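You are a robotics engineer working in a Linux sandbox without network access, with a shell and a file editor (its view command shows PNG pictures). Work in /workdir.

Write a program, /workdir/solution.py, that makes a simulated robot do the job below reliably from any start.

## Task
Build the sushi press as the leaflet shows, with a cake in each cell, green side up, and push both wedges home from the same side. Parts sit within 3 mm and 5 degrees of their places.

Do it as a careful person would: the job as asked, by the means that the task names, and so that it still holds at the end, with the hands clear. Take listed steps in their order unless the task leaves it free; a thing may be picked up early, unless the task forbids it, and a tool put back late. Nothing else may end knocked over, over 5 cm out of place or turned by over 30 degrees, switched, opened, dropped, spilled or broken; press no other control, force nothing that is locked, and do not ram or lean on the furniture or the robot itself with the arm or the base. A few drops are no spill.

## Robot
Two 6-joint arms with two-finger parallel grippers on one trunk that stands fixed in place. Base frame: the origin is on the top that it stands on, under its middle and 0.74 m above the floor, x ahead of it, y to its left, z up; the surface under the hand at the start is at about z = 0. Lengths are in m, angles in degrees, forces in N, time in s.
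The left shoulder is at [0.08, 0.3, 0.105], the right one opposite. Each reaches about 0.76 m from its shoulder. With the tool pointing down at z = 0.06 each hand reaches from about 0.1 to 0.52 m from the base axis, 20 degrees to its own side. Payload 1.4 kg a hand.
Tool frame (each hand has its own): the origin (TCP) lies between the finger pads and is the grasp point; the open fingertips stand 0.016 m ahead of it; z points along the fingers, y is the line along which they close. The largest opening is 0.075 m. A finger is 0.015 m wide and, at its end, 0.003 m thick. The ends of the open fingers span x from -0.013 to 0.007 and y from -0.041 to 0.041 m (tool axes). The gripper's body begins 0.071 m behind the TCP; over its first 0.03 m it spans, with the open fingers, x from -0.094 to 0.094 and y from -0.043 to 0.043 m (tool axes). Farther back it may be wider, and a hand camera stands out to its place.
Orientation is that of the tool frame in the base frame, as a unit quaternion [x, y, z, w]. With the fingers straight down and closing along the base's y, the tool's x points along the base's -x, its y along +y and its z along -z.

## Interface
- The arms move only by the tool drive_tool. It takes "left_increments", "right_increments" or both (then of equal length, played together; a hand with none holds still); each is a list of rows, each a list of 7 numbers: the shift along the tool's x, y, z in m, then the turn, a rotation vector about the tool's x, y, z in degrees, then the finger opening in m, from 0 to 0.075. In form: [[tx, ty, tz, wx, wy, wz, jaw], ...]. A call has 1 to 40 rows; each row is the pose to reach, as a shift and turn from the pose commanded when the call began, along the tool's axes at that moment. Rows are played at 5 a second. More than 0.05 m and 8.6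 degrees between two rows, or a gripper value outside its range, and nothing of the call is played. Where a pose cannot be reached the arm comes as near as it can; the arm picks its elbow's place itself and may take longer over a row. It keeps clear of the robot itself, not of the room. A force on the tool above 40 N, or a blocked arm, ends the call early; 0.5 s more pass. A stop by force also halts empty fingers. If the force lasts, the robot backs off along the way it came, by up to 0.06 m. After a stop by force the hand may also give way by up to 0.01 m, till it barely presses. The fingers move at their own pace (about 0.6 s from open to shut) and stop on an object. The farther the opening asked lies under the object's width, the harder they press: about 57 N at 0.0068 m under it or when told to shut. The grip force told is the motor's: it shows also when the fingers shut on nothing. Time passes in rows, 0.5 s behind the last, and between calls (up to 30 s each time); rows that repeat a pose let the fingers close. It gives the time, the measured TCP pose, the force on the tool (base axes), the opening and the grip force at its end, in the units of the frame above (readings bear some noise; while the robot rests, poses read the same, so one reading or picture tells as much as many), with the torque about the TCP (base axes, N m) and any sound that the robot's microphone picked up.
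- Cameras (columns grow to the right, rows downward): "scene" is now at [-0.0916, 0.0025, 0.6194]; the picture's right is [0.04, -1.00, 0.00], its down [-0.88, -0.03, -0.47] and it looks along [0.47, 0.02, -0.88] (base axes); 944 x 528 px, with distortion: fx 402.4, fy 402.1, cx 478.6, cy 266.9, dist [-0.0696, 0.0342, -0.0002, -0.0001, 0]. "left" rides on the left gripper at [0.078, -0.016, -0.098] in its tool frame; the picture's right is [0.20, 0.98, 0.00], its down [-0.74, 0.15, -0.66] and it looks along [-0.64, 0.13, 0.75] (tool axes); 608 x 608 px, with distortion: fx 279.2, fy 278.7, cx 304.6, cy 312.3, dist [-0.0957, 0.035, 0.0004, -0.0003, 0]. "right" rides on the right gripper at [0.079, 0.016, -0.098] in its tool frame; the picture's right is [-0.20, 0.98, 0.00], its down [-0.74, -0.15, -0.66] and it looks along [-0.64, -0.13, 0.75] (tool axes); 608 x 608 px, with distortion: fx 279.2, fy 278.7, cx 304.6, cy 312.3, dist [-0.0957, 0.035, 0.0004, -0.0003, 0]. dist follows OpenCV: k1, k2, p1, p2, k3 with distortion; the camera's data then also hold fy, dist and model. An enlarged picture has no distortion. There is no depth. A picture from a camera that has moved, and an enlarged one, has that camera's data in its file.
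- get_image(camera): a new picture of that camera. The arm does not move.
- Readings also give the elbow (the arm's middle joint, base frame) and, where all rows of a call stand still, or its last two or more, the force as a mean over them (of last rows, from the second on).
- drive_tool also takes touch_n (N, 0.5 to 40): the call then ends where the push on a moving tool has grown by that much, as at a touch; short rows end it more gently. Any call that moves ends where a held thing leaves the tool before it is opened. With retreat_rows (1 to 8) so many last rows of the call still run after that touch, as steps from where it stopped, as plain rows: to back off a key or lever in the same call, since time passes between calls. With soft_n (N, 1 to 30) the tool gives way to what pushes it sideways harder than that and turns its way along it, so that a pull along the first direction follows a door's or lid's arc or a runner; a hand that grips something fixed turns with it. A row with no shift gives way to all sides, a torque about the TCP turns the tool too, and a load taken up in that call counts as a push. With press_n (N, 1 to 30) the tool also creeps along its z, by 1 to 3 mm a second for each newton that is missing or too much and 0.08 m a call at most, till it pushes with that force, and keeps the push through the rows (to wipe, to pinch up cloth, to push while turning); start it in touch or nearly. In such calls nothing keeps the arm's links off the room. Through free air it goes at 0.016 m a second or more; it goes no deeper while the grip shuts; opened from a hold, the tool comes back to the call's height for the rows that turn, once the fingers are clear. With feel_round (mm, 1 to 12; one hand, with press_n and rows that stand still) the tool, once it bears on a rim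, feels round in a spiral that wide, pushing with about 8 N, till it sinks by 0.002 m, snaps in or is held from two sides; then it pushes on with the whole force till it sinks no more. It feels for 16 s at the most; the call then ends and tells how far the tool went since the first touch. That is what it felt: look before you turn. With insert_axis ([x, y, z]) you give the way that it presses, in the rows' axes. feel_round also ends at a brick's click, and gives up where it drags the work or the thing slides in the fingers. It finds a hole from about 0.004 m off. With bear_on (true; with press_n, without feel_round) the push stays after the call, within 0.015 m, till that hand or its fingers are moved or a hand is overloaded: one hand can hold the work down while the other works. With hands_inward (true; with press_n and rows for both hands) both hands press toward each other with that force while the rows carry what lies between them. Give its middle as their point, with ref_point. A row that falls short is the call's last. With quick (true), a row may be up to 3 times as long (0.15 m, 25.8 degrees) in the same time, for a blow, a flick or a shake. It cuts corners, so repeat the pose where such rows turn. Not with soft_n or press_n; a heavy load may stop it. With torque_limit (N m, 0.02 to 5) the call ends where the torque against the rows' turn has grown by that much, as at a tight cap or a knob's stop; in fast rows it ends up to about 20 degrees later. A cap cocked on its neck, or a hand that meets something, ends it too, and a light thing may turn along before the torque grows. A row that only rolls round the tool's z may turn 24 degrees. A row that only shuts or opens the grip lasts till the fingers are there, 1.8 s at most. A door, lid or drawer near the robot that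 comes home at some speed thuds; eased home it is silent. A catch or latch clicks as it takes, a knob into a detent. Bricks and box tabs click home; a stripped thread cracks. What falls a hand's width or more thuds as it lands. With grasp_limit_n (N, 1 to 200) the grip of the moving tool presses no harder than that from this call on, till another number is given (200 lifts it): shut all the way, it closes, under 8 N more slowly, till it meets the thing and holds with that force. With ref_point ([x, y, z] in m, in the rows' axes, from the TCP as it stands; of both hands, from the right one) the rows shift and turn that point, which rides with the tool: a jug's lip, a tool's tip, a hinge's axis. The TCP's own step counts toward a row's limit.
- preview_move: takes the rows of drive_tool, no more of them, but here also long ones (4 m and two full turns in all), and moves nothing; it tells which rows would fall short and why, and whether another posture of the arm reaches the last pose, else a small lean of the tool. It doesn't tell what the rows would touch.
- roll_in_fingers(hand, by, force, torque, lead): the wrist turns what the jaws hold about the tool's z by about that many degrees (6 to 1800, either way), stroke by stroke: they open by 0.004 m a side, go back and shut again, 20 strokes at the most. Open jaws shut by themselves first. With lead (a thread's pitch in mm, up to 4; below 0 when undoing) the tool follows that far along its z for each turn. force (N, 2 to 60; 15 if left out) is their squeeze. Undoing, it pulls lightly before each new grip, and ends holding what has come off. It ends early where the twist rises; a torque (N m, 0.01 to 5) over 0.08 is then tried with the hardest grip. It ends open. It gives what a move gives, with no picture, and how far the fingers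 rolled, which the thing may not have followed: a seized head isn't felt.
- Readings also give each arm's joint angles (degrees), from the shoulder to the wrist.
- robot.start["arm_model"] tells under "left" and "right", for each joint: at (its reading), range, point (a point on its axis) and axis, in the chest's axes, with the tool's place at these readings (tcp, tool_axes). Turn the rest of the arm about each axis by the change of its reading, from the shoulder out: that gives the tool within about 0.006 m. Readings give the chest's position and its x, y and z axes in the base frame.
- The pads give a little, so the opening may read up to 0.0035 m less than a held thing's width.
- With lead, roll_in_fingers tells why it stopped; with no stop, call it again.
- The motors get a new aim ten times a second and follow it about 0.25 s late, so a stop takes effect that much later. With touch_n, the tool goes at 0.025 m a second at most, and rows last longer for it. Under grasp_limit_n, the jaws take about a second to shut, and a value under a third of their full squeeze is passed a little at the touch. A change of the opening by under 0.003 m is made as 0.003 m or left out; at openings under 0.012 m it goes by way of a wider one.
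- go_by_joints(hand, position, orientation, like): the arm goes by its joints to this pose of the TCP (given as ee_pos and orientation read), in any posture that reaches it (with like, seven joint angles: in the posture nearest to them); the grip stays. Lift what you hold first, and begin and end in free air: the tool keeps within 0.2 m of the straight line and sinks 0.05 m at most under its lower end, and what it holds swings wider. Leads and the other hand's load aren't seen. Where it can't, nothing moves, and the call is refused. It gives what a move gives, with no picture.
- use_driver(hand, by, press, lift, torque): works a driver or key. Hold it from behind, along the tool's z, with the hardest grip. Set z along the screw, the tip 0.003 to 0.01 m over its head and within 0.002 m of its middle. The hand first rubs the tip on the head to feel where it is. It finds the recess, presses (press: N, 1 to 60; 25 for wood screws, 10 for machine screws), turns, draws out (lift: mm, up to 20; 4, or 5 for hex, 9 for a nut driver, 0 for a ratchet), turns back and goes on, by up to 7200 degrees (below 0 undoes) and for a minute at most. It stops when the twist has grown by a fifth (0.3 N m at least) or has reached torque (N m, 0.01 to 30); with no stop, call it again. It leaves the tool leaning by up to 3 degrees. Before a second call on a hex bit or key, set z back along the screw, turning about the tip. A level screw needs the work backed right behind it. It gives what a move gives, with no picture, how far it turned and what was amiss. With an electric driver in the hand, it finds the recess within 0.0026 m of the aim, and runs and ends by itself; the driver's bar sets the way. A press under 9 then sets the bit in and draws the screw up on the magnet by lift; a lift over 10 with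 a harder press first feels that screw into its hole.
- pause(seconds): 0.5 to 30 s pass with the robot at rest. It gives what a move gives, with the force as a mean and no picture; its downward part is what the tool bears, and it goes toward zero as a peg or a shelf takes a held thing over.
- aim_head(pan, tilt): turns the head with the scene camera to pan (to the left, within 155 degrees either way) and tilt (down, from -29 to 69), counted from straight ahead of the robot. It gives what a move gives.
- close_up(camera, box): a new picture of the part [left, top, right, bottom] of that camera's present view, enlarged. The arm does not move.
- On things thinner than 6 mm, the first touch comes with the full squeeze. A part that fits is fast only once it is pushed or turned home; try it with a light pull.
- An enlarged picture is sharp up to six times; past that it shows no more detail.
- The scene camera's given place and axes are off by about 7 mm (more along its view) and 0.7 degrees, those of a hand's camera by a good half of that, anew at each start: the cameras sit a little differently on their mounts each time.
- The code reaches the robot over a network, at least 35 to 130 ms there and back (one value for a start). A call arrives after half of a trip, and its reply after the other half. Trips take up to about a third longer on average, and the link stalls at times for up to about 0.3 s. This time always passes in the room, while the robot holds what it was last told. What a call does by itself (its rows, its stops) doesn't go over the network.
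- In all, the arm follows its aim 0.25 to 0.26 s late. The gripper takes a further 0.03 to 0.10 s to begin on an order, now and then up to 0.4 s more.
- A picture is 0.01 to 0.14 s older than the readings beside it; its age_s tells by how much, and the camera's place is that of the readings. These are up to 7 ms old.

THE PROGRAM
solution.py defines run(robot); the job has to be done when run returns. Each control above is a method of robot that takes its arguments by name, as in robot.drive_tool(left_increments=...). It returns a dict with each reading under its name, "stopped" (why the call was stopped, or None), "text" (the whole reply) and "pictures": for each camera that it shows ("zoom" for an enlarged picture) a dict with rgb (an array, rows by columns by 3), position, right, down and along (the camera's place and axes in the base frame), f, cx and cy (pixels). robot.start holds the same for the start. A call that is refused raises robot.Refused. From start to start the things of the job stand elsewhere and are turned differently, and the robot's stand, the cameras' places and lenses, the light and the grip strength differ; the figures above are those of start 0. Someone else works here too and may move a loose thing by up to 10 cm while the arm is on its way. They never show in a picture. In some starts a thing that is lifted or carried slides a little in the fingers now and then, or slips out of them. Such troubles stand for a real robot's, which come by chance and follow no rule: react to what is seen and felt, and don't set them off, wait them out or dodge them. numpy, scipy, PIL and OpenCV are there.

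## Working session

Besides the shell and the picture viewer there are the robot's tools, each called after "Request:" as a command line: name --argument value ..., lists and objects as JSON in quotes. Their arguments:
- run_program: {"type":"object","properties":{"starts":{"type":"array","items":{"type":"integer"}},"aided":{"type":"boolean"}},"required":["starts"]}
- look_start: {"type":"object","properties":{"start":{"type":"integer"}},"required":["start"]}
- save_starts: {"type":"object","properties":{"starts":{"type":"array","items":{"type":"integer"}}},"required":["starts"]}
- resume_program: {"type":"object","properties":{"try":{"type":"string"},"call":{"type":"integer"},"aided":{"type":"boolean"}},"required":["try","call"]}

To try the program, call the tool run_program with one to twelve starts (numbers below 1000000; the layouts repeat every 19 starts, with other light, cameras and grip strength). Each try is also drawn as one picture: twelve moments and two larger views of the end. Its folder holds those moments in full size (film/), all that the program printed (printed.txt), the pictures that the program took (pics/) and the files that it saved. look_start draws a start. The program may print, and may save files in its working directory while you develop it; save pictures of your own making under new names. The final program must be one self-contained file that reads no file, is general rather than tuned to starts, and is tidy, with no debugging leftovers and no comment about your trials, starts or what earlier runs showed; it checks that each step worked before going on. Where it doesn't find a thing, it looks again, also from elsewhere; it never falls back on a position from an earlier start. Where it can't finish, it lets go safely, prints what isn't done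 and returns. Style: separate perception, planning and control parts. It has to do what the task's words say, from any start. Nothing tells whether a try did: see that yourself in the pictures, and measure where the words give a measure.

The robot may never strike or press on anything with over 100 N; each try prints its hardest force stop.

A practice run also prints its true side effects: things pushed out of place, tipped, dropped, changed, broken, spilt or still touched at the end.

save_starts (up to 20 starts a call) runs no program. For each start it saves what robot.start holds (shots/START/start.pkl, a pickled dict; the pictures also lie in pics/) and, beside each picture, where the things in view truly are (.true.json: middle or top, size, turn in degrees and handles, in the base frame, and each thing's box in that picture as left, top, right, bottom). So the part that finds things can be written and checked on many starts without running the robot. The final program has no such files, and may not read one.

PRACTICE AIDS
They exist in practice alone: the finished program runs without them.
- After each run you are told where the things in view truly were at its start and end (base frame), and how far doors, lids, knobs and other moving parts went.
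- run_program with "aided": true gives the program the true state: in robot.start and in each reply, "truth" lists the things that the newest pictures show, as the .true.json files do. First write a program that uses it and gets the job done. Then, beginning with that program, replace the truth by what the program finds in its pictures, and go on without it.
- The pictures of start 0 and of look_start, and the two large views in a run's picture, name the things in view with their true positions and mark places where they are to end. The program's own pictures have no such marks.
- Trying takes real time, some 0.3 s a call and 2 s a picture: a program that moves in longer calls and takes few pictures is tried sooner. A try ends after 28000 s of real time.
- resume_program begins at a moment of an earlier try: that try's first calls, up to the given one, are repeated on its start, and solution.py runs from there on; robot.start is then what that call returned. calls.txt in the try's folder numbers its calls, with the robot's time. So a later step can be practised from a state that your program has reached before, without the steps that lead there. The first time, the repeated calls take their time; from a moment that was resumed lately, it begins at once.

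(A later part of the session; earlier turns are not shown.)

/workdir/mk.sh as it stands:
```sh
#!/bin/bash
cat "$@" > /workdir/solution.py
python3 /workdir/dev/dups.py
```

```bash
cd /workdir && ./mk.sh src/*.py && wc -l src/*.py solution.py && cat src/70_job.py
```

```text
   107 src/10_geometry.py
   131 src/20_solids.py
    42 src/22_robot_shapes.py
   117 src/24_shapes.py
   472 src/30_vision.py
   301 src/32_search.py
   147 src/34_world.py
   413 src/36_eyes.py
   139 src/40_kinematics.py
   201 src/50_space.py
   104 src/52_grips.py
   363 src/54_routes.py
    90 src/56_handover.py
   175 src/60_arms.py
   556 src/70_job.py
  3358 solution.py
  6716 total


# ======================================================================================
# Control: the job
# ======================================================================================
FOLDED = np.array([0, 0, 0, 70, 0, 0]) * DEG
GROPING = (0, 0, 2.5, -2.5, 5, -5)
MOVES_PER_SLOT, PUSHES = 30, 4


class Job:
    """Builds the press slot by slot, and looks after each step whether it worked."""

    def __init__(self, robot):
        self.rig, self.world = Rig(robot), World()
        self.arms = {side: Arm(self.rig, side) for side in SIDES}
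        self.calibrations = {side: arm.calibration for side, arm in self.arms.items()}
        self.eyes, self.troubled = Eyes(self.rig, self.arms, self.world), False

    @contextlib.contextmanager
    def step(self, name):
        """A step that may go wrong, for whatever reason; the table is then looked over before the next one."""
        try:
            yield
        except Exception as trouble:
            print(f'{name}: {trouble}.')
            self.troubled = True

    # ---------------------------------------------------------------- getting about
    def mover(self, arm):
        others = [node for other in self.arms.values() if other is not arm for node in other.nodes()]
        return arm.mover(Space(self.world.obstacles(without=arm.held) + others))

    def travel(self, arm, q):
        margins = (10 * MM, 5 * MM) if arm.calibrated else (24 * MM, 14 * MM)
        path = self.mover(arm).path(arm.q, q, margins)
        if path is None:
            raise Trouble(f'no free way for the {arm.side} arm')
        arm.follow(path)

    def park(self, arm):
        if travel(arm.q, PARKED[arm.side]) > 30 * MM:
            self.travel(arm, PARKED[arm.side])

    def use(self, side):
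        """Gets the other arm out of the way and this one ready."""
        arm = self.arms[side]
        for other in self.arms.values():
            if other is not arm:
                self.park(other)
        if not arm.calibrated:
            self.calibrate(arm)
        return arm

    def calibrate(self, arm):
        """Looks at the press from postures that tell most about where the arm truly is."""
        base, good = self.world.base, 0
        arm.set_jaw(WIDEST)
        postures = self.mover(arm).viewpoints(base.T[:3, 3] + 0.04 * Z, (0.2, 0.32), [], 60)
        for _ in range(min(10, len(postures))):
            gains = [np.linalg.slogdet(arm.calibration.expected_camera(q)[1])[1] - 2 * travel(arm.q, q)
                     for q in postures]
            self.travel(arm, postures.pop(int(np.argmax(gains))))
            if self.eyes.check_press():
                arm.calibration.doubt(1.0 * bool(good))
                raise Trouble('the press has been moved')
            view = self.eyes.hand_view(arm, base.corners() if good > 1 else None, 10 * MM)
            good += self.eyes.fit_press(arm, [view])
            if good == 5:
                arm.calibrated = True
                return
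        arm.calibration.doubt(1.0 * bool(good))
        raise Trouble(f'the {arm.side} camera does not make out the press')

    # ---------------------------------------------------------------- finding things
    def prepare(self):
        """Takes the arms out of the scene camera's way and finds the things on the table."""
        for arm in self.arms.values():
            arm.follow([arm.q, FOLDED, PARKED[arm.side]])
        pan = self.rig.readings['head pan, tilt'][0]
        for change in (0, 15, -15, 35, -35):
            self.eyes.aim_head(pan + change)
            wide = self.eyes.find_base()
            if wide:
                with self.step('Looking for the parts'):
                    self.sweep(self.eyes.survey(wide))
                return
        raise Trouble('the base of the press is not to be seen')

    def sweep(self, wide, needed=None):
        """Searches with the hands' cameras where the scene camera could not see; for a needed kind, everywhere."""
        xs, ys = (np.arange(*span, 0.02) for span in self.world.zone())
        spots = np.array(list(itertools.product(xs, ys, [0.02])))
        weights = np.where(wide.inside(wide.project(spots), 10) & wide.unhidden(spots, self.world.bodies), 1.0, 8.0)
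        weights[(spots[:, 0] < 0.04) | ~in_sight(spots.mean(0) + 100 * Z, spots, self.world.obstacles()[1:], 0.0)] = 0.0
        if self.world.lost_at is not None:
            weights *= 1 + 30 * (np.linalg.norm((spots - self.world.lost_at)[:, :2], axis=1) < 0.06)
        for _ in range(14):
            urgent = needed and self.lacks(needed)
            if not self.world.missing(RESTS) or self.holder() or not (urgent or (weights > 1).sum() > 12):
                return
            promise = ndimage.gaussian_filter(weights.reshape(len(xs), len(ys)), 3).ravel()
            target = spots[(promise * (weights > 0)).argmax()]
            weights[np.linalg.norm(spots - target, axis=1) < 0.05] = 0.0
            arm = self.use('left' if target[1] > 0 else 'right')
            if self.turn_camera_to(arm, target):
                view = self.eyes.search_missing(arm)
                near = np.linalg.norm(spots - arm.camera.T[:3, 3], axis=1) < 0.42
                weights[near & view.inside(view.project(spots), 50) & view.unhidden(spots, self.world.bodies)] = 0.0

    def lacks(self, kind):
        """Whether no part of that kind is known to lie about, or one of them has been lost."""
        lost = self.world.lost_at is not None and self.world.missing([kind])
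        return bool(lost) or not any(body.kind == kind for body in self.world.loose())

    def turn_camera_to(self, arm, target, without=None):
        """Takes the hand to a new place from which its camera sees a point; False if there is none."""
        self.back_off(arm)
        arm.set_jaw(WIDEST)
        postures = self.mover(arm).viewpoints(target, (0.17, 0.3), self.world.obstacles(without)[1:], 12)
        postures = [q for q in postures if travel(arm.q, q) > 60 * MM]
        if postures:
            self.travel(arm, min(postures, key=lambda q: travel(arm.q, q)))
        return bool(postures)

    # ---------------------------------------------------------------- taking a part
    def pick(self, slot):
        choice = choose_part(self.world, self.calibrations, slot)
        if choice is None:
            for body in self.world.loose():
                if body.kind == slot.kind:
                    self.look_again(body)
            raise Trouble(f'no {slot.kind} can be taken')
        router, visit = choice
        arm, body = self.use(visit.side), router.body
        self.hover(arm, visit.T, visit)
        if not self.eyes.fit_loose(arm, body):
            self.eyes.find_again(arm, body)
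            return
        if body.kind != slot.kind:
            return
        if body.kind != 'long wall' and slot is self.world.next_slot() and slot.has_taken(self.world.base, body):
            self.world.seat(slot, body)
            slot.visit = visit
            return
        planned, visit = visit, router.take(arm.side, visit.grip, body.T)
        if visit is None or np.greater(distance(visit.T, planned.T), (9 * MM, 12 * DEG)).any():
            return
        self.grasp(arm, body, visit)

    def look_again(self, body):
        """Looks for a part from close by; forgets it if it isn't there."""
        arm = self.use('left' if body.middle()[1] > 0 else 'right')
        self.turn_camera_to(arm, body.middle(), body)
        self.eyes.find_again(arm, body)

    def back_off(self, arm):
        way = self.mover(arm).way_out(arm.q, 20 * MM)
        if way:
            arm.follow(way)

    def close_on(self, arm, body, visit):
        """Brings the open fingers round a part and shuts them. The grip counts as failed till it has proved good."""
        grip = visit.grip
        arm.jaw = visit.jaw
        body.failed_grips += (grip.T,)
        arm.slide(moved(visit.T, visit.away))
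        arm.feel_to(moved(visit.T, 4 * MM * unit(visit.away)), LIGHT_TOUCH)
        if arm.feel_to(visit.T, LIGHT_TOUCH) > 3 * MM:
            arm.slide(moved(visit.T, visit.away))
            raise Trouble(f'the fingers met something on their way to the {body.kind}')
        if body.kind == 'cake':
            arm.shut_softly(grip.width)
        else:
            arm.set_jaw(0.0, grasp_limit_n=SQUEEZE)
        if not least_width(body.kind, grip.width) < arm.width() < grip.width + 3 * MM:
            if body.kind in CROSS_WALLS and grip.width < 12 * MM and 4 * MM < arm.width() < 11 * MM:
                body.thickness += np.sign(arm.width() - grip.width)
                self.world.sort_cross_walls()
            arm.set_jaw(max(visit.jaw, min(arm.width() + 6 * MM, WIDEST)))
            arm.slide(moved(visit.T, visit.away))
            raise Trouble(f'the fingers did not close on the {body.kind} as they should')

    def grasp(self, arm, body, visit):
        self.close_on(arm, body, visit)
        arm.take_hold(body, visit.grip)
        height = body.middle()[2]
        arm.slide(moved(arm.tool(), FIRST_LIFT * Z))
        seen = self.eyes.fit_held(arm, self.eyes.hand_view(arm, body.corners(), 10 * MM), first=True)
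        if body.middle()[2] < height + FIRST_LIFT / 2:
            self.release(arm, visit)
            raise Trouble(f'the {body.kind} did not come up with the fingers')
        body.failed_grips = body.failed_grips[:-1]
        if seen and body.kind != 'cake' and visit.grip.flush:
            self.eyes.learn_from_grip(arm, visit.grip)

    # ---------------------------------------------------------------- putting it down
    def put(self, arm, slot):
        self.check_walls()
        router = Router(self.world, self.calibrations, arm.held, slot)
        visit = router.next_visit(arm.side, arm.grip())
        if visit is None:
            raise Trouble(f'no place for the {arm.held.kind} as it is held')
        if visit.taker:
            self.hand_over(arm, visit)
        elif visit.drop is None:
            self.set_down(arm, visit)
        else:
            self.insert(arm, slot, router, visit)

    def check_walls(self):
        """Checks the press and its long walls, which fall over easily; True if the press has been moved."""
        has_moved = self.eyes.check_press()
        if self.eyes.toppled_walls():
            raise Trouble('a long wall does not show in its groove')
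        return has_moved

    def carry_to(self, arm, part):
        """Carries the held part to a pose; False if a look before the last stretch shows that it has slid."""
        planned = part @ arm.grip().T
        way = self.mover(arm).way_out(arm.calibration.joints(planned), 10 * MM)
        if way and len(way) > 1:
            self.travel(arm, way[-1])
            self.look_at_held(arm)
            if np.greater(distance(part @ arm.grip().T, planned), (5 * MM, 4 * DEG)).any():
                return False
        self.travel(arm, arm.calibration.joints(part @ arm.grip().T))
        return True

    def look_at_held(self, arm, *points):
        """Fits the held part anew and gives the hand's view, which also shows the points."""
        view = self.eyes.hand_view(arm, np.vstack([arm.held.corners(), *points]), 15 * MM)
        self.eyes.fit_held(arm, view)
        return view

    def release(self, arm, visit):
        arm.part_with()
        self.withdraw(arm, visit)

    def withdraw(self, arm, visit):
        arm.set_jaw(visit.jaw)
        if arm.slide(moved(arm.tool(), visit.away)):
            raise Trouble('the opened hand is caught')

    def set_down(self, arm, visit):
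        body = arm.held
        if not self.carry_to(arm, moved(visit.part, 15 * MM * Z)):
            return
        arm.feel_to(moved(visit.part, -3 * MM * Z) @ arm.grip().T, LIGHT_TOUCH)
        self.release(arm, visit)
        body.T = self.world.ground().resting_prior(body, 1, 1).mean
        body.rested += (body.T,)

    def hand_over(self, giver, visit):
        body, take, taker = giver.held, visit.taker, self.arms[visit.taker.side]
        if not taker.calibrated:
            self.use(taker.side)
        self.use(giver.side)
        if not self.carry_to(giver, visit.part):
            return
        self.look_at_held(giver)
        if np.greater(distance(giver.grip().T, visit.grip.T), (3 * MM, 4 * DEG)).any():
            return
        self.hover(taker, body.T @ take.grip.T, take)
        self.eyes.fit_offered(taker, giver)
        self.close_on(taker, body, Visit(take.side, take.grip, body.T, take.jaw, take.away, take.cost))
        taker.take_hold(giver.part_with(), take.grip)
        body.failed_grips = body.failed_grips[:-1]
        self.withdraw(giver, visit)
        self.park(giver)
        self.eyes.fit_held(taker, self.eyes.hand_view(taker, body.corners(), 10 * MM), first=True)

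    def insert(self, arm, slot, router, visit):
        body, base, slot.visit = arm.held, self.world.base, visit
        home = inverse(base.T) @ moved(visit.part, -visit.drop * router.way)

        def part_at(out):
            return base.T @ moved(home, out * slot.way)
        if not self.carry_to(arm, part_at(slot.clear)):
            return
        self.align(arm, part_at(slot.clear), part_at(0))
        visit = router.seat(arm.side, arm.grip(), part_at(0))
        if visit is None or visit.cost > slot.visit.cost + 2.5:
            return
        mouth = slot.entry + 5 * MM
        if slot.clear > mouth + 10 * MM:
            arm.feel_to(part_at(mouth) @ arm.grip().T, LIGHT_TOUCH)
            self.align(arm, part_at(mouth), part_at(0))
        for attempt, aside in enumerate(GROPING[:1] if body.kind == 'cake' else GROPING):
            aside = aside * (0.6 if body.kind == 'wedge' else 1) * MM * unit(np.cross(arm.tool()[:3, 1], router.way))
            if attempt:
                arm.slide(part_at(mouth) @ arm.grip().T)
                if self.check_walls():
                    break
                self.align(arm, moved(part_at(mouth), aside), part_at(0))
            if self.enter(arm, slot, part_at, visit.drop, aside):
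                self.release(arm, visit)
                self.world.seat(slot, body)
                slot.visit = visit
                self.confirm(arm, slot)
                return
            print(f'The {slot.name} stuck short of its place.')
        arm.slide(moved(arm.tool(), (part_at(slot.clear) - body.T)[:3, 3]))

    def enter(self, arm, slot, part_at, drop, aside):
        """Moves the held part from the mouth of its slot to where it is let go; False if it missed.

        A part that jams well inside is let go there: drawn back, it could lift its neighbours.
        """
        if slot.kind == 'wedge':
            return self.thread(arm, moved(part_at(slot.entry - 8 * MM), aside), part_at(drop))
        begun = moved(part_at(slot.entry - 4.5 * MM), aside)
        if slot.kind == 'cake':
            return self.ease_down(arm, begun) and self.ease_down(arm, part_at(drop))
        if slot.kind in CROSS_WALLS and not self.ease_down(arm, begun):
            return False
        return self.lower(arm, moved(part_at(drop), aside), not drop) or arm.held.T[2, 3] < begun[2, 3] - 2.5 * MM

    def lower(self, arm, part, to_rest):
        """Lowers the held part to a pose, and a little beyond if it is to come to rest there; False if it sticks."""
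        beyond = 1.5 * MM * to_rest
        force = LIGHT_TOUCH if arm.held.kind in ('cake', 'lid') else FIRM_TOUCH
        arm.feel_to(moved(part, -beyond * Z) @ arm.grip().T, force)
        return arm.held.T[2, 3] - part[2, 3] < 2.5 * MM

    def thread(self, arm, begun, home):
        """Puts a wedge's tip into its post and slides it on along the bar; False if the tip missed.

        The light press yields to a miss unfelt, so this is told from a picture. Beyond the post the tip is raised,
        or it could catch in the bar's hole.
        """
        arm.feel_to(begun @ arm.grip().T, LIGHT_TOUCH)
        view = self.look_at_held(arm, apply(home, arm.held.shape.corners))
        reckoned = arm.held.T[2, 3]
        if not self.eyes.fit_pushed_press(arm, view) or (inverse(arm.held.T) @ begun)[1, 3] > 4.5 * MM:
            return False
        on_bar = home[2, 3] - 0.3 * MM - np.clip(arm.held.T[2, 3] - reckoned, -1 * MM, 2 * MM)
        raised = turn(X, 3 * DEG)
        return all(arm.feel_to(moved(part, (on_bar - part[2, 3]) * Z) @ arm.grip().T, LIGHT_TOUCH) < 7 * MM
                   for part in (begun @ raised, home @ shift(y=-8 * MM) @ raised, home))

    def ease_down(self, arm, part):
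        """Lowers the held part a short way; False if it met something. It then turns in the grip, mostly unfelt."""
        reached, before = self.lower(arm, part, False), arm.held.corners()
        self.look_at_held(arm)
        displaced = np.linalg.norm(arm.held.corners() - before, axis=1).max()
        return reached and displaced < (3.5 if arm.held.kind == 'cake' else 2.5) * MM

    def align(self, arm, part, home):
        """Brings the held part to a pose by the press, as the hand's camera sees them both."""
        corners = arm.held.shape.corners
        for _ in range(4):
            view = self.look_at_held(arm, apply(home, corners))
            if not self.eyes.fit_press(arm, [view]) and not self.eyes.fit_press(arm, [self.eyes.hand_view(arm)]):
                arm.calibration.doubt(0.15)
                raise Trouble('the press does not show where it should')
            if arm.held.kind == 'bar':
                self.eyes.fit_bar_ends(arm.held)
                arm.held_at = arm.held.local
            error = np.linalg.norm(arm.held.corners() - apply(part, corners), axis=1).max()
            if error > 0.6 * MM and 1.5 * MM < arm.feel_to(part @ arm.grip().T, FIRM_TOUCH) < 4 * MM:
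                arm.feel_to(part @ arm.grip().T, FIRM_TOUCH)
            if error < 2.5 * MM:
                return

    def inspect(self, arm, slot, from_here):
        """Fits a part that was let go in its slot, if need be also from elsewhere; False if it doesn't show."""
        body, seen = slot.body, False
        for attempt in range(not from_here, 3):
            if attempt and not self.turn_camera_to(arm, slot.top(self.world.base), body):
                break
            self.world.seat(slot, body)
            seen = self.eyes.fit_seated(arm, slot, slot.visit.drop or 0.0)
            if seen and (attempt or slot.has_taken(self.world.base, body)):
                break
        return seen

    def confirm(self, arm, slot, from_here=True):
        """Looks whether the part has gone into its place; if not, it counts as loose again."""
        body, seen = slot.body, self.inspect(arm, slot, from_here)
        if seen and slot.has_taken(self.world.base, body):
            if body.kind != 'wedge':
                self.world.seat(slot, body)
            return True
        print(f'The {slot.name} does not sit in its place.')
        self.world.unseat(slot)
        if not seen:
            self.world.forget(body)
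        return False

    # ---------------------------------------------------------------- the wedges
    def drive_home(self, slot):
        """Looks at a wedge in its post and pushes it to its depth; True if it was there already."""
        base, further, visit = self.world.base, 0.0, wedge_squeeze(self.world, self.calibrations, slot)
        arm = self.use(visit.side)
        self.hover(arm, visit.T, visit)
        for push in range(PUSHES):
            if not self.confirm(arm, slot):
                return False
            if slot.holds(base, slot.body):
                return push == 0
            depth = slot.offset(base, slot.body)[0][1]
            further -= np.clip(depth / 2, -1 * MM, 1 * MM) * bool(push)
            if not -19 * MM < depth < PLAY['wedge'][0][1] * MM:
                self.reset_wedge(self.use(slot.visit.side), slot)
            visit = wedge_squeeze(self.world, self.calibrations, slot, further)
            arm = self.use(visit.side)
            self.squeeze_in(arm, slot, visit)
        self.confirm(arm, slot)
        return False

    def squeeze_in(self, arm, slot, visit):
        behind = np.clip(slot.offset(self.world.base, slot.body)[0][1] + 9 * MM, -11 * MM, 0) * visit.part[:3, 1]
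        self.hover(arm, moved(visit.T, behind), visit)
        self.eyes.fit_press(arm, [self.eyes.hand_view(arm, slot.body.corners(), 60 * MM)], without=slot.body)
        if arm.feel_to(moved(visit.T, behind), LIGHT_TOUCH) < 4 * MM:
            arm.slide(visit.T)
            for jaw in visit.grip.width + np.array([12, 8, 4, 0]) * MM:
                arm.set_jaw(jaw, grasp_limit_n=GENTLE_SQUEEZE)
            arm.set_jaw(visit.jaw)
        arm.slide(moved(arm.tool(), visit.away))
        self.eyes.check_press()

    def reset_wedge(self, arm, slot):
        """Takes a wedge that is too deep or too far out by the head again, and leaves it just short of its place."""
        base, body, visit = self.world.base, slot.body, slot.visit
        grip, depth = shift(y=-3 * MM) @ visit.grip.T, slot.offset(base, body)[0][1]
        self.hover(arm, body.T @ grip, visit)
        arm.feel_to(body.T @ grip, LIGHT_TOUCH)
        arm.set_jaw(0.0, grasp_limit_n=GENTLE_SQUEEZE)
        if abs(arm.width() - visit.grip.width) < 2 * MM:
            for along in (depth, -slot.drops[0]):
                body.T = slot.poses(base)[0] @ shift(y=along)
                arm.feel_to(body.T @ grip, LIGHT_TOUCH)
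        arm.set_jaw(visit.jaw)
        arm.slide(moved(arm.tool(), visit.away))

    def hover(self, arm, T, visit):
        """Brings the hand, opened as for the visit, to where it would set out for a pose."""
        if abs(arm.jaw - visit.jaw) > 1 * MM:
            self.back_off(arm)
            arm.set_jaw(visit.jaw)
        if distance(arm.tool(), moved(T, visit.away))[0] > 20 * MM or distance(arm.tool(), T)[1] > 10 * DEG:
            self.travel(arm, arm.calibration.joints(moved(T, visit.away)))
        else:
            arm.slide(moved(T, visit.away))

    # ---------------------------------------------------------------- the whole
    def holder(self):
        return next((arm for arm in self.arms.values() if arm.held), None)

    def recover(self):
        """Finds out anew where things are after something went wrong."""
        for arm in self.arms.values():
            if arm.has_lost_hold():
                body = arm.part_with()
                self.back_off(arm)
                arm.set_jaw(WIDEST)
                self.eyes.find_again(arm, body)
        for arm in self.arms.values():
            self.park(arm)
        wide, slot = self.eyes.survey(), self.world.next_slot()
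        if self.holder() or self.reclaim(slot):
            return
        self.sweep(wide, slot.kind)
        if self.lacks(slot.kind):
            slot.moves += MOVES_PER_SLOT // 8
            raise Trouble(f'a {slot.kind} is not to be found')

    def reclaim(self, slot):
        """Looks whether a part that was lost or doubted at its slot lies in it after all."""
        world = self.world
        there = [body for body in world.loose()
                 if body.kind == slot.kind and slot.is_near(world.base, body.middle(), 15 * MM)]
        lost = world.missing([slot.kind]) and world.lost_at is not None
        fallen = lost and slot.is_near(world.base, world.lost_at, 0.1)
        if not slot.visit or not (there or fallen):
            return False
        arm = self.use(slot.visit.side)
        if not there:
            there = [Body(slot.kind, slot.poses(world.base)[0])]
            world.bodies += there
        world.seat(slot, there[0])
        return self.confirm(arm, slot, from_here=False)

    def advance(self, slot):
        """Makes one move toward filling a slot. What lies on the press out of its turn is taken off first."""
        world, arm = self.world, self.holder()
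        if arm and arm.held.kind == slot.kind:
            self.put(arm, slot)
        elif arm:
            self.unload(arm)
        else:
            strays = [body for body in world.loose() if body.kind != slot.kind and world.on_press(body)]
            self.pick(world.next_slot(max(strays, key=lambda body: body.middle()[2]).kind) if strays else slot)

    def fill(self):
        """Works on the first empty slot till none is left; False if one of them takes too many moves."""
        world = self.world
        while slot := world.next_slot():
            slot.moves += 1
            if slot.moves > MOVES_PER_SLOT:
                return False
            with self.step(f'The {slot.name}'):
                if self.troubled or (not self.holder() and self.lacks(slot.kind)):
                    self.recover()
                self.troubled = False
                if world.next_slot() is slot:
                    self.advance(slot)
            if slot.body:
                world.lost_at = None
        return True

    def build(self):
        """Fills the slots in their order. Work on one wedge can loosen the other, so they are seen to in turn."""
        self.prepare()
        wedges = [slot for slot in self.world.slots if slot.kind == 'wedge']
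        for round_ in range(1, 2 * PUSHES):
            if not self.fill():
                return
            with self.step('Pushing a wedge home'):
                if self.drive_home(wedges[round_ % 2]) and round_ > 1 and not self.world.unfinished():
                    return

    def unload(self, arm):
        """Lays the held part on the table or, if no place is found there, on whatever is under it."""
        slot = next(slot for slot in self.world.slots if slot.kind == arm.held.kind)
        router = Router(self.world, self.calibrations, arm.held, slot)
        visit = router.relay(arm.side, arm.grip())[1] or router.lay_aside(arm.side, arm.grip())
        if visit:
            self.set_down(arm, visit)
        else:
            arm.feel_to(moved(arm.tool(), -arm.held.corners()[:, 2].min() * Z), LIGHT_TOUCH)
            arm.part_with()
            arm.set_jaw(min(arm.width() + 10 * MM, WIDEST))

    def leave(self):
        """Empties both hands and takes them clear."""
        for arm in sorted(self.arms.values(), key=lambda arm: arm.held is None):
            for _ in range(6):
                with self.step(f'Clearing the {arm.side} hand'):
                    if arm.has_lost_hold():
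                        arm.part_with()
                    if not arm.held:
                        self.park(arm)
                        break
                    self.unload(arm)


def run(robot):
    job = Job(robot)
    with job.step('Giving up'):
        job.build()
    job.leave()
    undone = [slot.name for slot in job.world.unfinished()]
    print('Not in place: ' + ', '.join(undone) + '.' if undone else 'The press is built.')
```

```bash
cd /workdir && cat src/36_eyes.py
```

```text
# ======================================================================================
# Perception: taking pictures and keeping the world up to date
# ======================================================================================
SURE, GOOD, FAIR, POOR = 0.7, 0.52, 0.45, 0.35


def box_round(lens, camera, points, margin):
    """The box of a camera's plain picture that holds the points and a margin (m) round them."""
    points = (np.asarray(points)[:, None] + margin * np.vstack([np.eye(3), -np.eye(3)])).reshape(-1, 3)
    local = apply(inverse(camera), points)
    flat = np.clip(local[:, :2] / np.maximum(local[:, 2:], 0.02), -1.4, 1.4)
    square = np.minimum((flat ** 2).sum(1, keepdims=True), 2.0)
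    bent = flat * (1 + lens['dist'][0] * square + lens['dist'][1] * square ** 2)
    pixels = bent * lens['f'] + (lens['cx'], lens['cy'])
    size = np.array(lens['rgb'].shape[1::-1])
    span = size * np.clip((np.ptp(np.clip(pixels, 0, size), axis=0) / size).max(), 0.22, 1)
    middle = (np.clip(pixels, 0, size).min(0) + np.clip(pixels, 0, size).max(0)) / 2
    corner = np.clip(middle - span / 2, 0, size - span)
    return [int(v) for v in np.r_[corner, corner + span]]


def carried_over(covariance, source, target):
    """The covariance of one frame's pose as felt in another frame."""
    A = adjoint(inverse(target) @ source)
    return A @ covariance @ A.T


def seat_priors(slot, base, fall):
    """The ways in which a part may lie after it was let go that far out of its slot, the right one first."""
    body, home = slot.body, slot.body.T
    if body.kind == 'wedge':
        tipped = home @ shift(y=-10.75 * MM) @ turn(X, 6 * DEG) @ shift(y=7 * MM)
        return [Prior(body, spread((0.7, slack, 0.25), (tilt, 1, 1.5)), T)
                for T, slack, tilt in ((home, 2.5, 0.4), (tipped, 4, 1.2), (tipped @ shift(y=-10 * MM), 7, 3))]
    twist, middle = min(4.0, 0.15 / body.shape.radius), pose(body.shape.centre)
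    priors = [Prior(body, spread(2 + out / (4 * MM), twist + out / (3 * MM), middle), moved(home, out * base.T[:3, 2]))
              for out in dict.fromkeys((0.0, fall / 2, fall))]
    if body.kind == 'cake':
        tumbles = [turn(axis, angle * DEG) for axis in (X, Y) for angle in (30, -30, 60, -60, 90, -90)] + [OVERTURNED]
        priors += [Prior(body, spread(4, 8, middle), home @ lying('cake', tumble)) for tumble in tumbles]
    return priors + [Prior(body, priors[0].covariance, T) for T in body.look_alikes()]


def toppled_priors(body, slot, base):
    """The ways in which a long wall may lean or lie, in the press or beside it, after it was pushed over."""
    middle, edge, outward = pose(body.shape.centre), (FLOOR_TOP - SLAB_TOP) * MM, np.sign(slot.local[1, 3])
    over = [shift(y=-s * 5 * MM, z=edge) @ turn(X, s * lean * DEG) @ shift(y=s * 5 * MM, z=-sunk * MM)
            for s in (1, -1) for lean, sunk in ((90, 11), (90, 4), (60, 6), (35, 6), (18, 6))]
    off = [shift(y=outward * out * MM, z=(height - SLAB_TOP) * MM) @ turn(X, -outward * lean * DEG) @ inverse(middle)
           for lean, out, height in ((130, 38, 18), (120, 43, 15), (150, 33, 21), (210, 47, 21))]
    return [Prior(body, spread((3, 4, 2), (8, 1, twist), middle), slot.poses(base)[0] @ T)
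            for poses, twist in ((over, 1), (off, 2.5)) for T in poses]


class Eyes:
    """Takes pictures and fits the world and the arms' calibrations to them."""

    def __init__(self, rig, arms, world):
        self.rig, self.arms, self.world = rig, arms, world
        self.lenses, self.whites = rig.robot.start['pictures'], {}
        self.scene = self.scene_prior = None

    def _picture(self, name, camera=None, points=None, margin=0.0):
        lens = self.lenses[name]
        box = [0, 0, *lens['rgb'].shape[1::-1]] if points is None else box_round(lens, camera.T, points, margin)
        return self.rig.call('close_up', camera=name, box=box)['pictures']['zoom']

    def _classified(self, name, view, whole):
        """Whole pictures tell the colour of the table in this camera, by which materials are told apart."""
        whites = self.whites.setdefault(name, [])
        white = view.table_colour() if whole and len(whites) < 3 else None
        if white is not None:
            whites.append(white)
        colours = np.array(whites or [np.full(3, np.median(view.coarse))])
        view.classify(np.median(colours / colours[:, 1:2], axis=0) * np.median(colours[:, 1]), self.world.bodies)
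        return view

    def aim_head(self, pan):
        self.rig.call('aim_head', pan=float(pan), tilt=58.0)
        self.scene = None

    def scene_view(self, points=None, margin=0.0):
        picture = self._picture('scene', self.scene, points, margin)
        if self.scene is None:
            self.scene = Node(told_pose(picture))
            self.scene_prior = Prior(self.scene, spread((5, 5, 8), 0.6))
        screens = [node for arm in self.arms.values() for node in arm.nodes()]
        return self._classified('scene', View(picture, self.scene, screens, 4 * MM), points is None)

    def hand_view(self, arm, points=None, margin=0.0, hiders=()):
        picture = self._picture(arm.side, arm.camera, points, margin)
        arm.update(told_pose(picture) @ inverse(arm.calibration.told_mount))
        screens = arm.nodes()
        for node in screens[len(LINKS):]:
            node.ride_on(arm.camera)
        screens = [*screens[:2], *screens[len(LINKS):-1], *hiders]
        view = View(picture, arm.camera, screens, (1.2 if arm.calibrated else 4) * MM, True)
        return self._classified(arm.side, view, points is None)

    def _learn(self, arm, covariance):
        arm.calibration.learn(arm.q, arm.camera.T, covariance)

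    def _expect(self, arm):
        mean, covariance = arm.calibration.expected_camera(arm.q)
        return Prior(arm.camera, covariance, mean)

    # ---------------------------------------------------------------- the scene camera
    def find_base(self):
        """Finds the base in the whole scene picture."""
        view = self.scene_view()
        zone = self.world.zone() if self.world.home is not None else ((0.1, 0.6), (-0.45, 0.45))
        seated = self.world.press()[1:] if self.world.of_kind('base') else []
        found = search({'base': 1}, [view], [], zone, 0.25 if seated else 0.4)
        if not found:
            return None
        T = max((found[0].T @ flip for flip in symmetries('base')), key=lambda T: T[0, 1])
        if self.world.home is None:
            self.world.bodies.append(found[0])
            self.world.home = T[:3, 3] * (1, 1, 0)
        self.world.base.T = T
        return view

    def _follow_press(self, views, parts):
        """Fits the press near its place by some parts of it; gives the agreement, or None if they are hidden."""
        base = self.world.base
        views = views or [self.scene_view(base.corners(), 10 * MM)]
        before, pairs = base.T, [(view, body) for view in views for body in parts]
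        prior = Prior(base, base.level_spread((2, 2, 0.01), (0.01, 0.01, 1)))
        share, number, _ = locate(pairs, self.world.bodies, prior, 2)
        if share < POOR or number < 150 or np.abs(apply(before, base.shape.corners) - base.corners()).max() < 1.5 * MM:
            base.T = before
        return share if number >= 150 else None

    def check_press(self, views=None):
        """Follows the press in the scene camera, and searches for it if it shows poorly; True if it has been moved."""
        base, press = self.world.base, self.world.press()
        before, share = base.T, self._follow_press(views, press)
        if share is not None and share < GOOD:
            near = base.T
            rival = self.find_base() and self._follow_press(views, press)
            if not rival or rival < max(share + 0.05, FAIR):
                base.T = near
                if share < POOR and (self._follow_press(views, [base]) or 0) < GOOD:
                    raise Trouble('the press is not to be seen')
        return np.abs(apply(before, base.shape.corners) - base.corners()).max() > 4 * MM

    def toppled_walls(self, views=None):
        """The slots whose long wall no longer shows in its groove. Once the cross walls are all in, none can fall."""
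        world, slots = self.world, []
        for slot in world.slots:
            if slot.kind == 'long wall' and slot.body and world.next_slot('divider'):
                views, body = views or [self.scene_view(world.base.corners(), 10 * MM)], slot.body
                prior = Prior(body, spread(0.7, 0.5))
                share, number, _ = locate([(view, body) for view in views], world.bodies, prior, 3)
                world.seat(slot, body)
                if share < POOR and number > 120:
                    slots.append(slot)
        return slots

    def _find_toppled(self, views):
        """Looks for a missing long wall in the press or leaning on it, where it doesn't stand out by its colour."""
        world = self.world
        for slot in world.slots:
            if slot.kind == 'long wall' and slot.visit and not slot.body and world.missing([slot.kind]):
                body, fits = Body(slot.kind, np.eye(4)), []
                for prior in toppled_priors(body, slot, world.base):
                    body.T = prior.mean
                    share = locate([(view, body) for view in views], world.bodies + [body], prior, 4)[0]
                    fits.append((share - times_refuted(body, world.refuted) / 10, len(fits), body.T))
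                share, _, body.T = max(fits)
                if share > GOOD:
                    world.bodies.append(body)

    def survey(self, wide=None):
        """Looks the whole table over with the scene camera: forgets what has moved and searches for what is missing."""
        world, first = self.world, wide is not None
        (near, far), (right, left) = world.zone() * (1, 0.97) + ((0.06, 0), (0.04, 0))
        x, y = (near + far) / 2 - 0.04, world.home[1]
        views = [self.scene_view([(a, b, 0) for a in xs for b in ys], 10 * MM)
                 for xs in ((near, x), (x, far)) for ys in ((right + 0.08, y), (y, left - 0.08))]
        views.append(wide or self.scene_view())
        if first:
            self._level_scene(views)
        else:
            self.check_press(views)
        for slot in self.toppled_walls(views):
            print(f'The {slot.name} has fallen over.')
            for other in world.slots:
                if other is slot or (other.body and other.kind in CROSS_WALLS):
                    world.unseat(other)
        for body in world.loose() + ([] if first else world.of_kind(*BOARDS)):
            traces = trace_all([(view, body) for view in views], world.bodies, 5)
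            share, number = agreement(traces, 2.5)
            if share < FAIR and number >= 25:
                world.bodies.remove(body)
                world.lost_at = body.middle() if world.on_press(body) else world.lost_at
        self._find_toppled(views)
        for kinds in SEARCH_ROUNDS[1:]:
            self._search(kinds, views, 0.4 if kinds == BOARDS else 0.47)
            if first and kinds == BOARDS:
                self._level_scene(views)
                self._find_leaflet(views)
                for view in views:
                    view.classify(view.white, world.bodies)
        if first:
            self._level_scene(views)
        return views[-1]

    def _search(self, kinds, views, least):
        """Searches for the missing things of some kinds; again after a find, which may have outshone others."""
        world, zone, found = self.world, self.world.zone() + ((0, 0), (0.03, -0.03)), True
        while found and world.missing(kinds):
            total = sum(world.missing(kinds).values())
            wanted = dict.fromkeys(kinds, total) if kinds == CROSS_WALLS else world.missing(kinds)
            found = search(wanted, views, world.bodies, zone, least, world.refuted)[:total]
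            world.bodies += found
            if kinds == CROSS_WALLS:
                self._gauge(found, views)

    def _gauge(self, walls, views, weight=1.0):
        """End walls and dividers differ only in thickness, so each is fitted as both."""
        for wall in walls:
            others = [body for body in self.world.bodies if body is not wall]
            thick, thin = (rate(Body(kind, wall.T), views, others, self.world.ground(), 0.0) for kind in CROSS_WALLS)
            wall.thickness += weight * (thick.agreement - thin.agreement)
        self.world.sort_cross_walls()

    def _level_scene(self, views):
        """Corrects the scene camera's pose so that the things found lie flat on the table."""
        world, things = self.world, [body for body in self.world.bodies if body.kind != 'leaflet']
        pairs = [(view, body) for view in views for body in things]
        for reach in (6, 4):
            priors = [(world.ground() if body.kind in RESTS else Ground([])).resting_prior(body, 20, 5)
                      for body in things]
            refine(pairs, world.bodies, priors + [self.scene_prior], reach)
        for body in world.of_kind('base', *BOARDS):
            body.T = Ground([]).resting_prior(body, 1, 1).mean

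    def _find_leaflet(self, views):
        """The leaflet stands behind the press; where it isn't made out, the arms keep further off."""
        leaflet = Body('leaflet', pose(self.world.home + (0.16, 0, 0)))
        prior = Prior(leaflet, spread((18, 18, 1), (0.3, 1, 4)))
        if locate([(view, leaflet) for view in views], self.world.bodies + [leaflet], prior, 5)[0] < GOOD:
            leaflet.T = moved(prior.mean, -0.02 * X)
        self.world.bodies.append(leaflet)

    # ---------------------------------------------------------------- the hands' cameras
    def fit_press(self, arm, views, without=None):
        """Finds where the hand's camera is against the press; False if the press doesn't show as it should."""
        pairs = [(view, body) for view in views for body in self.world.press() if body is not without]
        before, prior = arm.camera.T, self._expect(arm)
        play = carried_over(spread((1.5, 1.5, 0.5), 0.3), self.world.base.T, before)
        wider = Prior(arm.camera, prior.covariance + play, prior.mean)
        share, number, _ = locate(pairs, self.world.bodies, wider, 3 if arm.calibrated else 8)
        if share < (POOR if arm.calibrated else FAIR) or number < 100:
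            arm.camera.T = before
            return False
        self._learn(arm, refine(pairs, self.world.bodies, [prior], 4)[1][arm.camera])
        return True

    def fit_pushed_press(self, arm, view):
        """The same for a press that the hand may have shifted or tilted, from which the arm must not learn."""
        prior, play = self._expect(arm), spread((1.5, 4, 0.5), (1.2, 0.2, 1.2))
        prior = Prior(arm.camera, prior.covariance + carried_over(play, self.world.base.T, arm.camera.T), arm.camera.T)
        return locate([(view, body) for body in self.world.press()], self.world.bodies, prior, 5)[0] > POOR

    def _likeliest(self, view, priors, handicap, enough=1.0, plenty=0):
        """Fits a body from each prior, unless the first agrees well enough; gives the best one's agreement and number.

        The later priors have a handicap, which grows where they have less than plenty of edge points to show.
        Rice is full of edges, so a cake is judged by its green and its grains as well.
        """
        body, fits = priors[0].node, []
        for prior in priors:
            body.T = prior.mean
            share, number, _ = locate([(view, body)], self.world.bodies, prior, 4)
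            share *= number / (number + 5)
            green = view.green_match(self.world.bodies) if body.kind == 'cake' else 0.0
            grain = view.grain_match(body)
            merit = share + green + grain - handicap * bool(fits) * max(1, plenty / (number + 1)) - 0.002 * prior.cost()
            fits.append((merit, share, len(fits), body.T))
            if grain > 0.45 or (fits[0][1] > enough and body.kind != 'cake'):
                break
        _, share, which, body.T = max(fits, key=lambda fit: fit[0])
        return share, which

    def fit_held(self, arm, view, first=False):
        """Finds how the held part sits in the fingers: as taken, or slid between the pads. False if it doesn't show.

        The first look also tells where the pads are, which a hard part then keeps to.
        """
        body, taken = arm.held, arm.camera.T @ arm.held_at
        pads, off = inverse(taken) @ arm.tool() @ PAD, 1.0 if first or body.kind == 'cake' else 0.4
        guesses = [(0, (0.7, 1.2 * off, 0.7), (off, 1, off)), (0, (6, 1.5 * off, 6), (1.5 * off, 10, 1.5 * off))]
        guesses += [(tip, (4, 1.5 * off, 4), (1.5 * off, 10, 1.5 * off)) for tip in (25, -25, 50, -50)]
        priors = [Prior(body, spread(shifts, turns, pads), taken @ pads @ turn(Y, tip * DEG) @ inverse(pads))
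                  for tip, shifts, turns in guesses]
        if body.kind == 'cake':
            squeezed = min(1.0, round(arm.width() / arm.held_width, 2))
            body.shape = squashed_cake(int(np.abs(pads[:3, 1]).argmax()), squeezed)
        handicap, plenty = (0.04, 150) if body.kind in ('long wall', *CROSS_WALLS) else (0.08, 0)
        share, slid = self._likeliest(view, priors if body.kind == 'cake' else priors[:2], handicap, plenty=plenty)
        if share < GOOD and body.kind != 'cake':
            so_far = Prior(body, priors[0].covariance)
            share, tipped = self._likeliest(view, [so_far] + priors[2:], 0.12, plenty=150)
            slid = slid or tipped
        seen = share > (FAIR if slid else POOR)
        if not seen:
            body.T = taken
        elif body.kind == 'cake' and (not slid or view.grain_match(body) > 0.3):
            arm.held_at, body.grain = body.local, view.grain_of(body)
        elif (first or slid) and share > GOOD:
            arm.held_at = body.local
        return seen

    def fit_offered(self, taker, giver):
        """Finds where one hand is against the part that the other holds, which makes up for the errors of both arms."""
        body, view = giver.held, self.hand_view(taker, giver.held.corners(), 20 * MM, giver.nodes())
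        before = taker.camera.T
        play = (self._expect(taker).covariance + carried_over(self._expect(giver).covariance, giver.camera.T, before)
                + carried_over(spread(1.5, 0.5), body.T, before))
        share, number, _ = locate([(view, body)], self.world.bodies, Prior(taker.camera, play), 5)
        if share > FAIR and number > 40:
            taker.calibration.pin(taker.q, taker.camera.T)
        else:
            taker.camera.T = before

    def fit_bar_ends(self, bar):
        """Shifts the bar along itself to where the scene camera shows its ends, which the hand's camera misses."""
        before, view, bodies = bar.T, self.scene_view(bar.corners(), 30 * MM), self.world.bodies
        locate([(view, bar)], bodies, Prior(bar, spread((0.3, 3, 3), 1.2)), 2)
        bar.T = before @ end_shift(bar, [view], bodies, 100 * MM)
        share, number, _ = locate([(view, bar)], bodies, Prior(bar, spread((5, 2, 2), 1)), 4)
        bar.T = before @ shift(x=(inverse(before) @ bar.T)[0, 3] * (share > GOOD and number > 60))

    def learn_from_grip(self, arm, grip):
        """The part's faces lie against the pads, which shows where the camera is on the hand."""
        mount = inverse(arm.held.T @ grip.square) @ arm.camera.T
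        arm.calibration.learn_mount(mount, spread((50, 0.5, 50), (1, 30, 1), inverse(mount) @ PAD))
        arm.calibration.pin(arm.q, arm.camera.T)

    def fit_loose(self, arm, body):
        """Finds a loose part near where it should be, from close by; False if it isn't there."""
        world, view = self.world, self.hand_view(arm, body.corners(), 22 * MM)
        camera_prior, fits = self._expect(arm), []
        if body.kind == 'bar':
            self.fit_bar_ends(body)
        elif body.kind in CROSS_WALLS:
            self._gauge([body], [view], 2.0)
        for T in [body.T] + body.look_alikes():
            body.T = T
            prior = world.ground().resting_prior(body, 2, 2)
            play = carried_over(camera_prior.covariance, arm.camera.T, T)
            play = play + spread(1.5, min(4.0, 0.1 / body.shape.radius))
            share, number, _ = locate([(view, body)], world.bodies, Prior(body, prior.covariance + play), 5)
            fits.append((support(share, number) * (0.95 if fits else 1), share, number, prior, body.T))
        body.support, share, number, prior, body.T = max(fits, key=lambda fit: fit[0])
        body.agreement, best = share, body
        if share < SURE:
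            best = aslant(body, [view], [other for other in world.bodies if other is not body])
        if best.agreement < SURE - 0.1 * (body.kind != 'wedge'):
            best = max(best, self._search_near(body, [view], 40 * MM) or best, key=lambda rival: rival.agreement)
        if best.agreement > share + 0.03:
            body.T = best.T
            return True
        if share < GOOD or number < 40:
            return False
        before = arm.camera.T, body.T
        traces, covariances = refine([(view, body)], world.bodies, [camera_prior, prior], 4)
        if camera_prior.cost() + prior.cost() < 25 and agreement(traces)[0] > share - 0.15:
            self._learn(arm, covariances[arm.camera])
        else:
            arm.camera.T, body.T = before
        return True

    def _search_near(self, body, views, reach):
        others = [b for b in self.world.bodies if b is not body]
        found = search({body.kind: 1}, views, others, body.middle()[:2, None] + (-reach, reach))
        return found[0] if found else None

    def find_again(self, arm, body):
        """Searches the hand's whole picture for a part that has gone from its place; forgets it if it isn't there."""
        found = self._search_near(body, [self.hand_view(arm)], 0.14)
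        if found:
            body.T = found.T
        else:
            self.world.forget(body)

    def fit_seated(self, arm, slot, fall):
        """Finds a part that was let go that far out of its slot; False if it doesn't show near there."""
        body, base = slot.body, self.world.base
        view = self.hand_view(arm, body.corners(), 30 * MM)
        self.fit_press(arm, [view], without=body)
        home = body.T
        if body.kind == 'bar':
            self.fit_bar_ends(body)
        handicap, enough = 0.12 if body.kind == 'cake' else 0.04, 1.0 if body.kind == 'wedge' else SURE
        share, _ = self._likeliest(view, seat_priors(slot, base, fall), handicap, enough)
        others = [other for other in self.world.bodies if other is not body]
        seen = share > (GOOD + 0.05 if body.kind == 'bar' else FAIR)
        seen &= body.kind != 'cake' or view.green_match(self.world.bodies) > view.green_match(others)
        if not seen:
            body.T = home
        return seen

    def search_missing(self, arm):
        """Searches the hand's whole picture for whatever is missing; gives the view."""
        view = self.hand_view(arm)
        for kinds in SEARCH_ROUNDS[2:]:
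            self._search(kinds, [view], 0.5)
        return view
```

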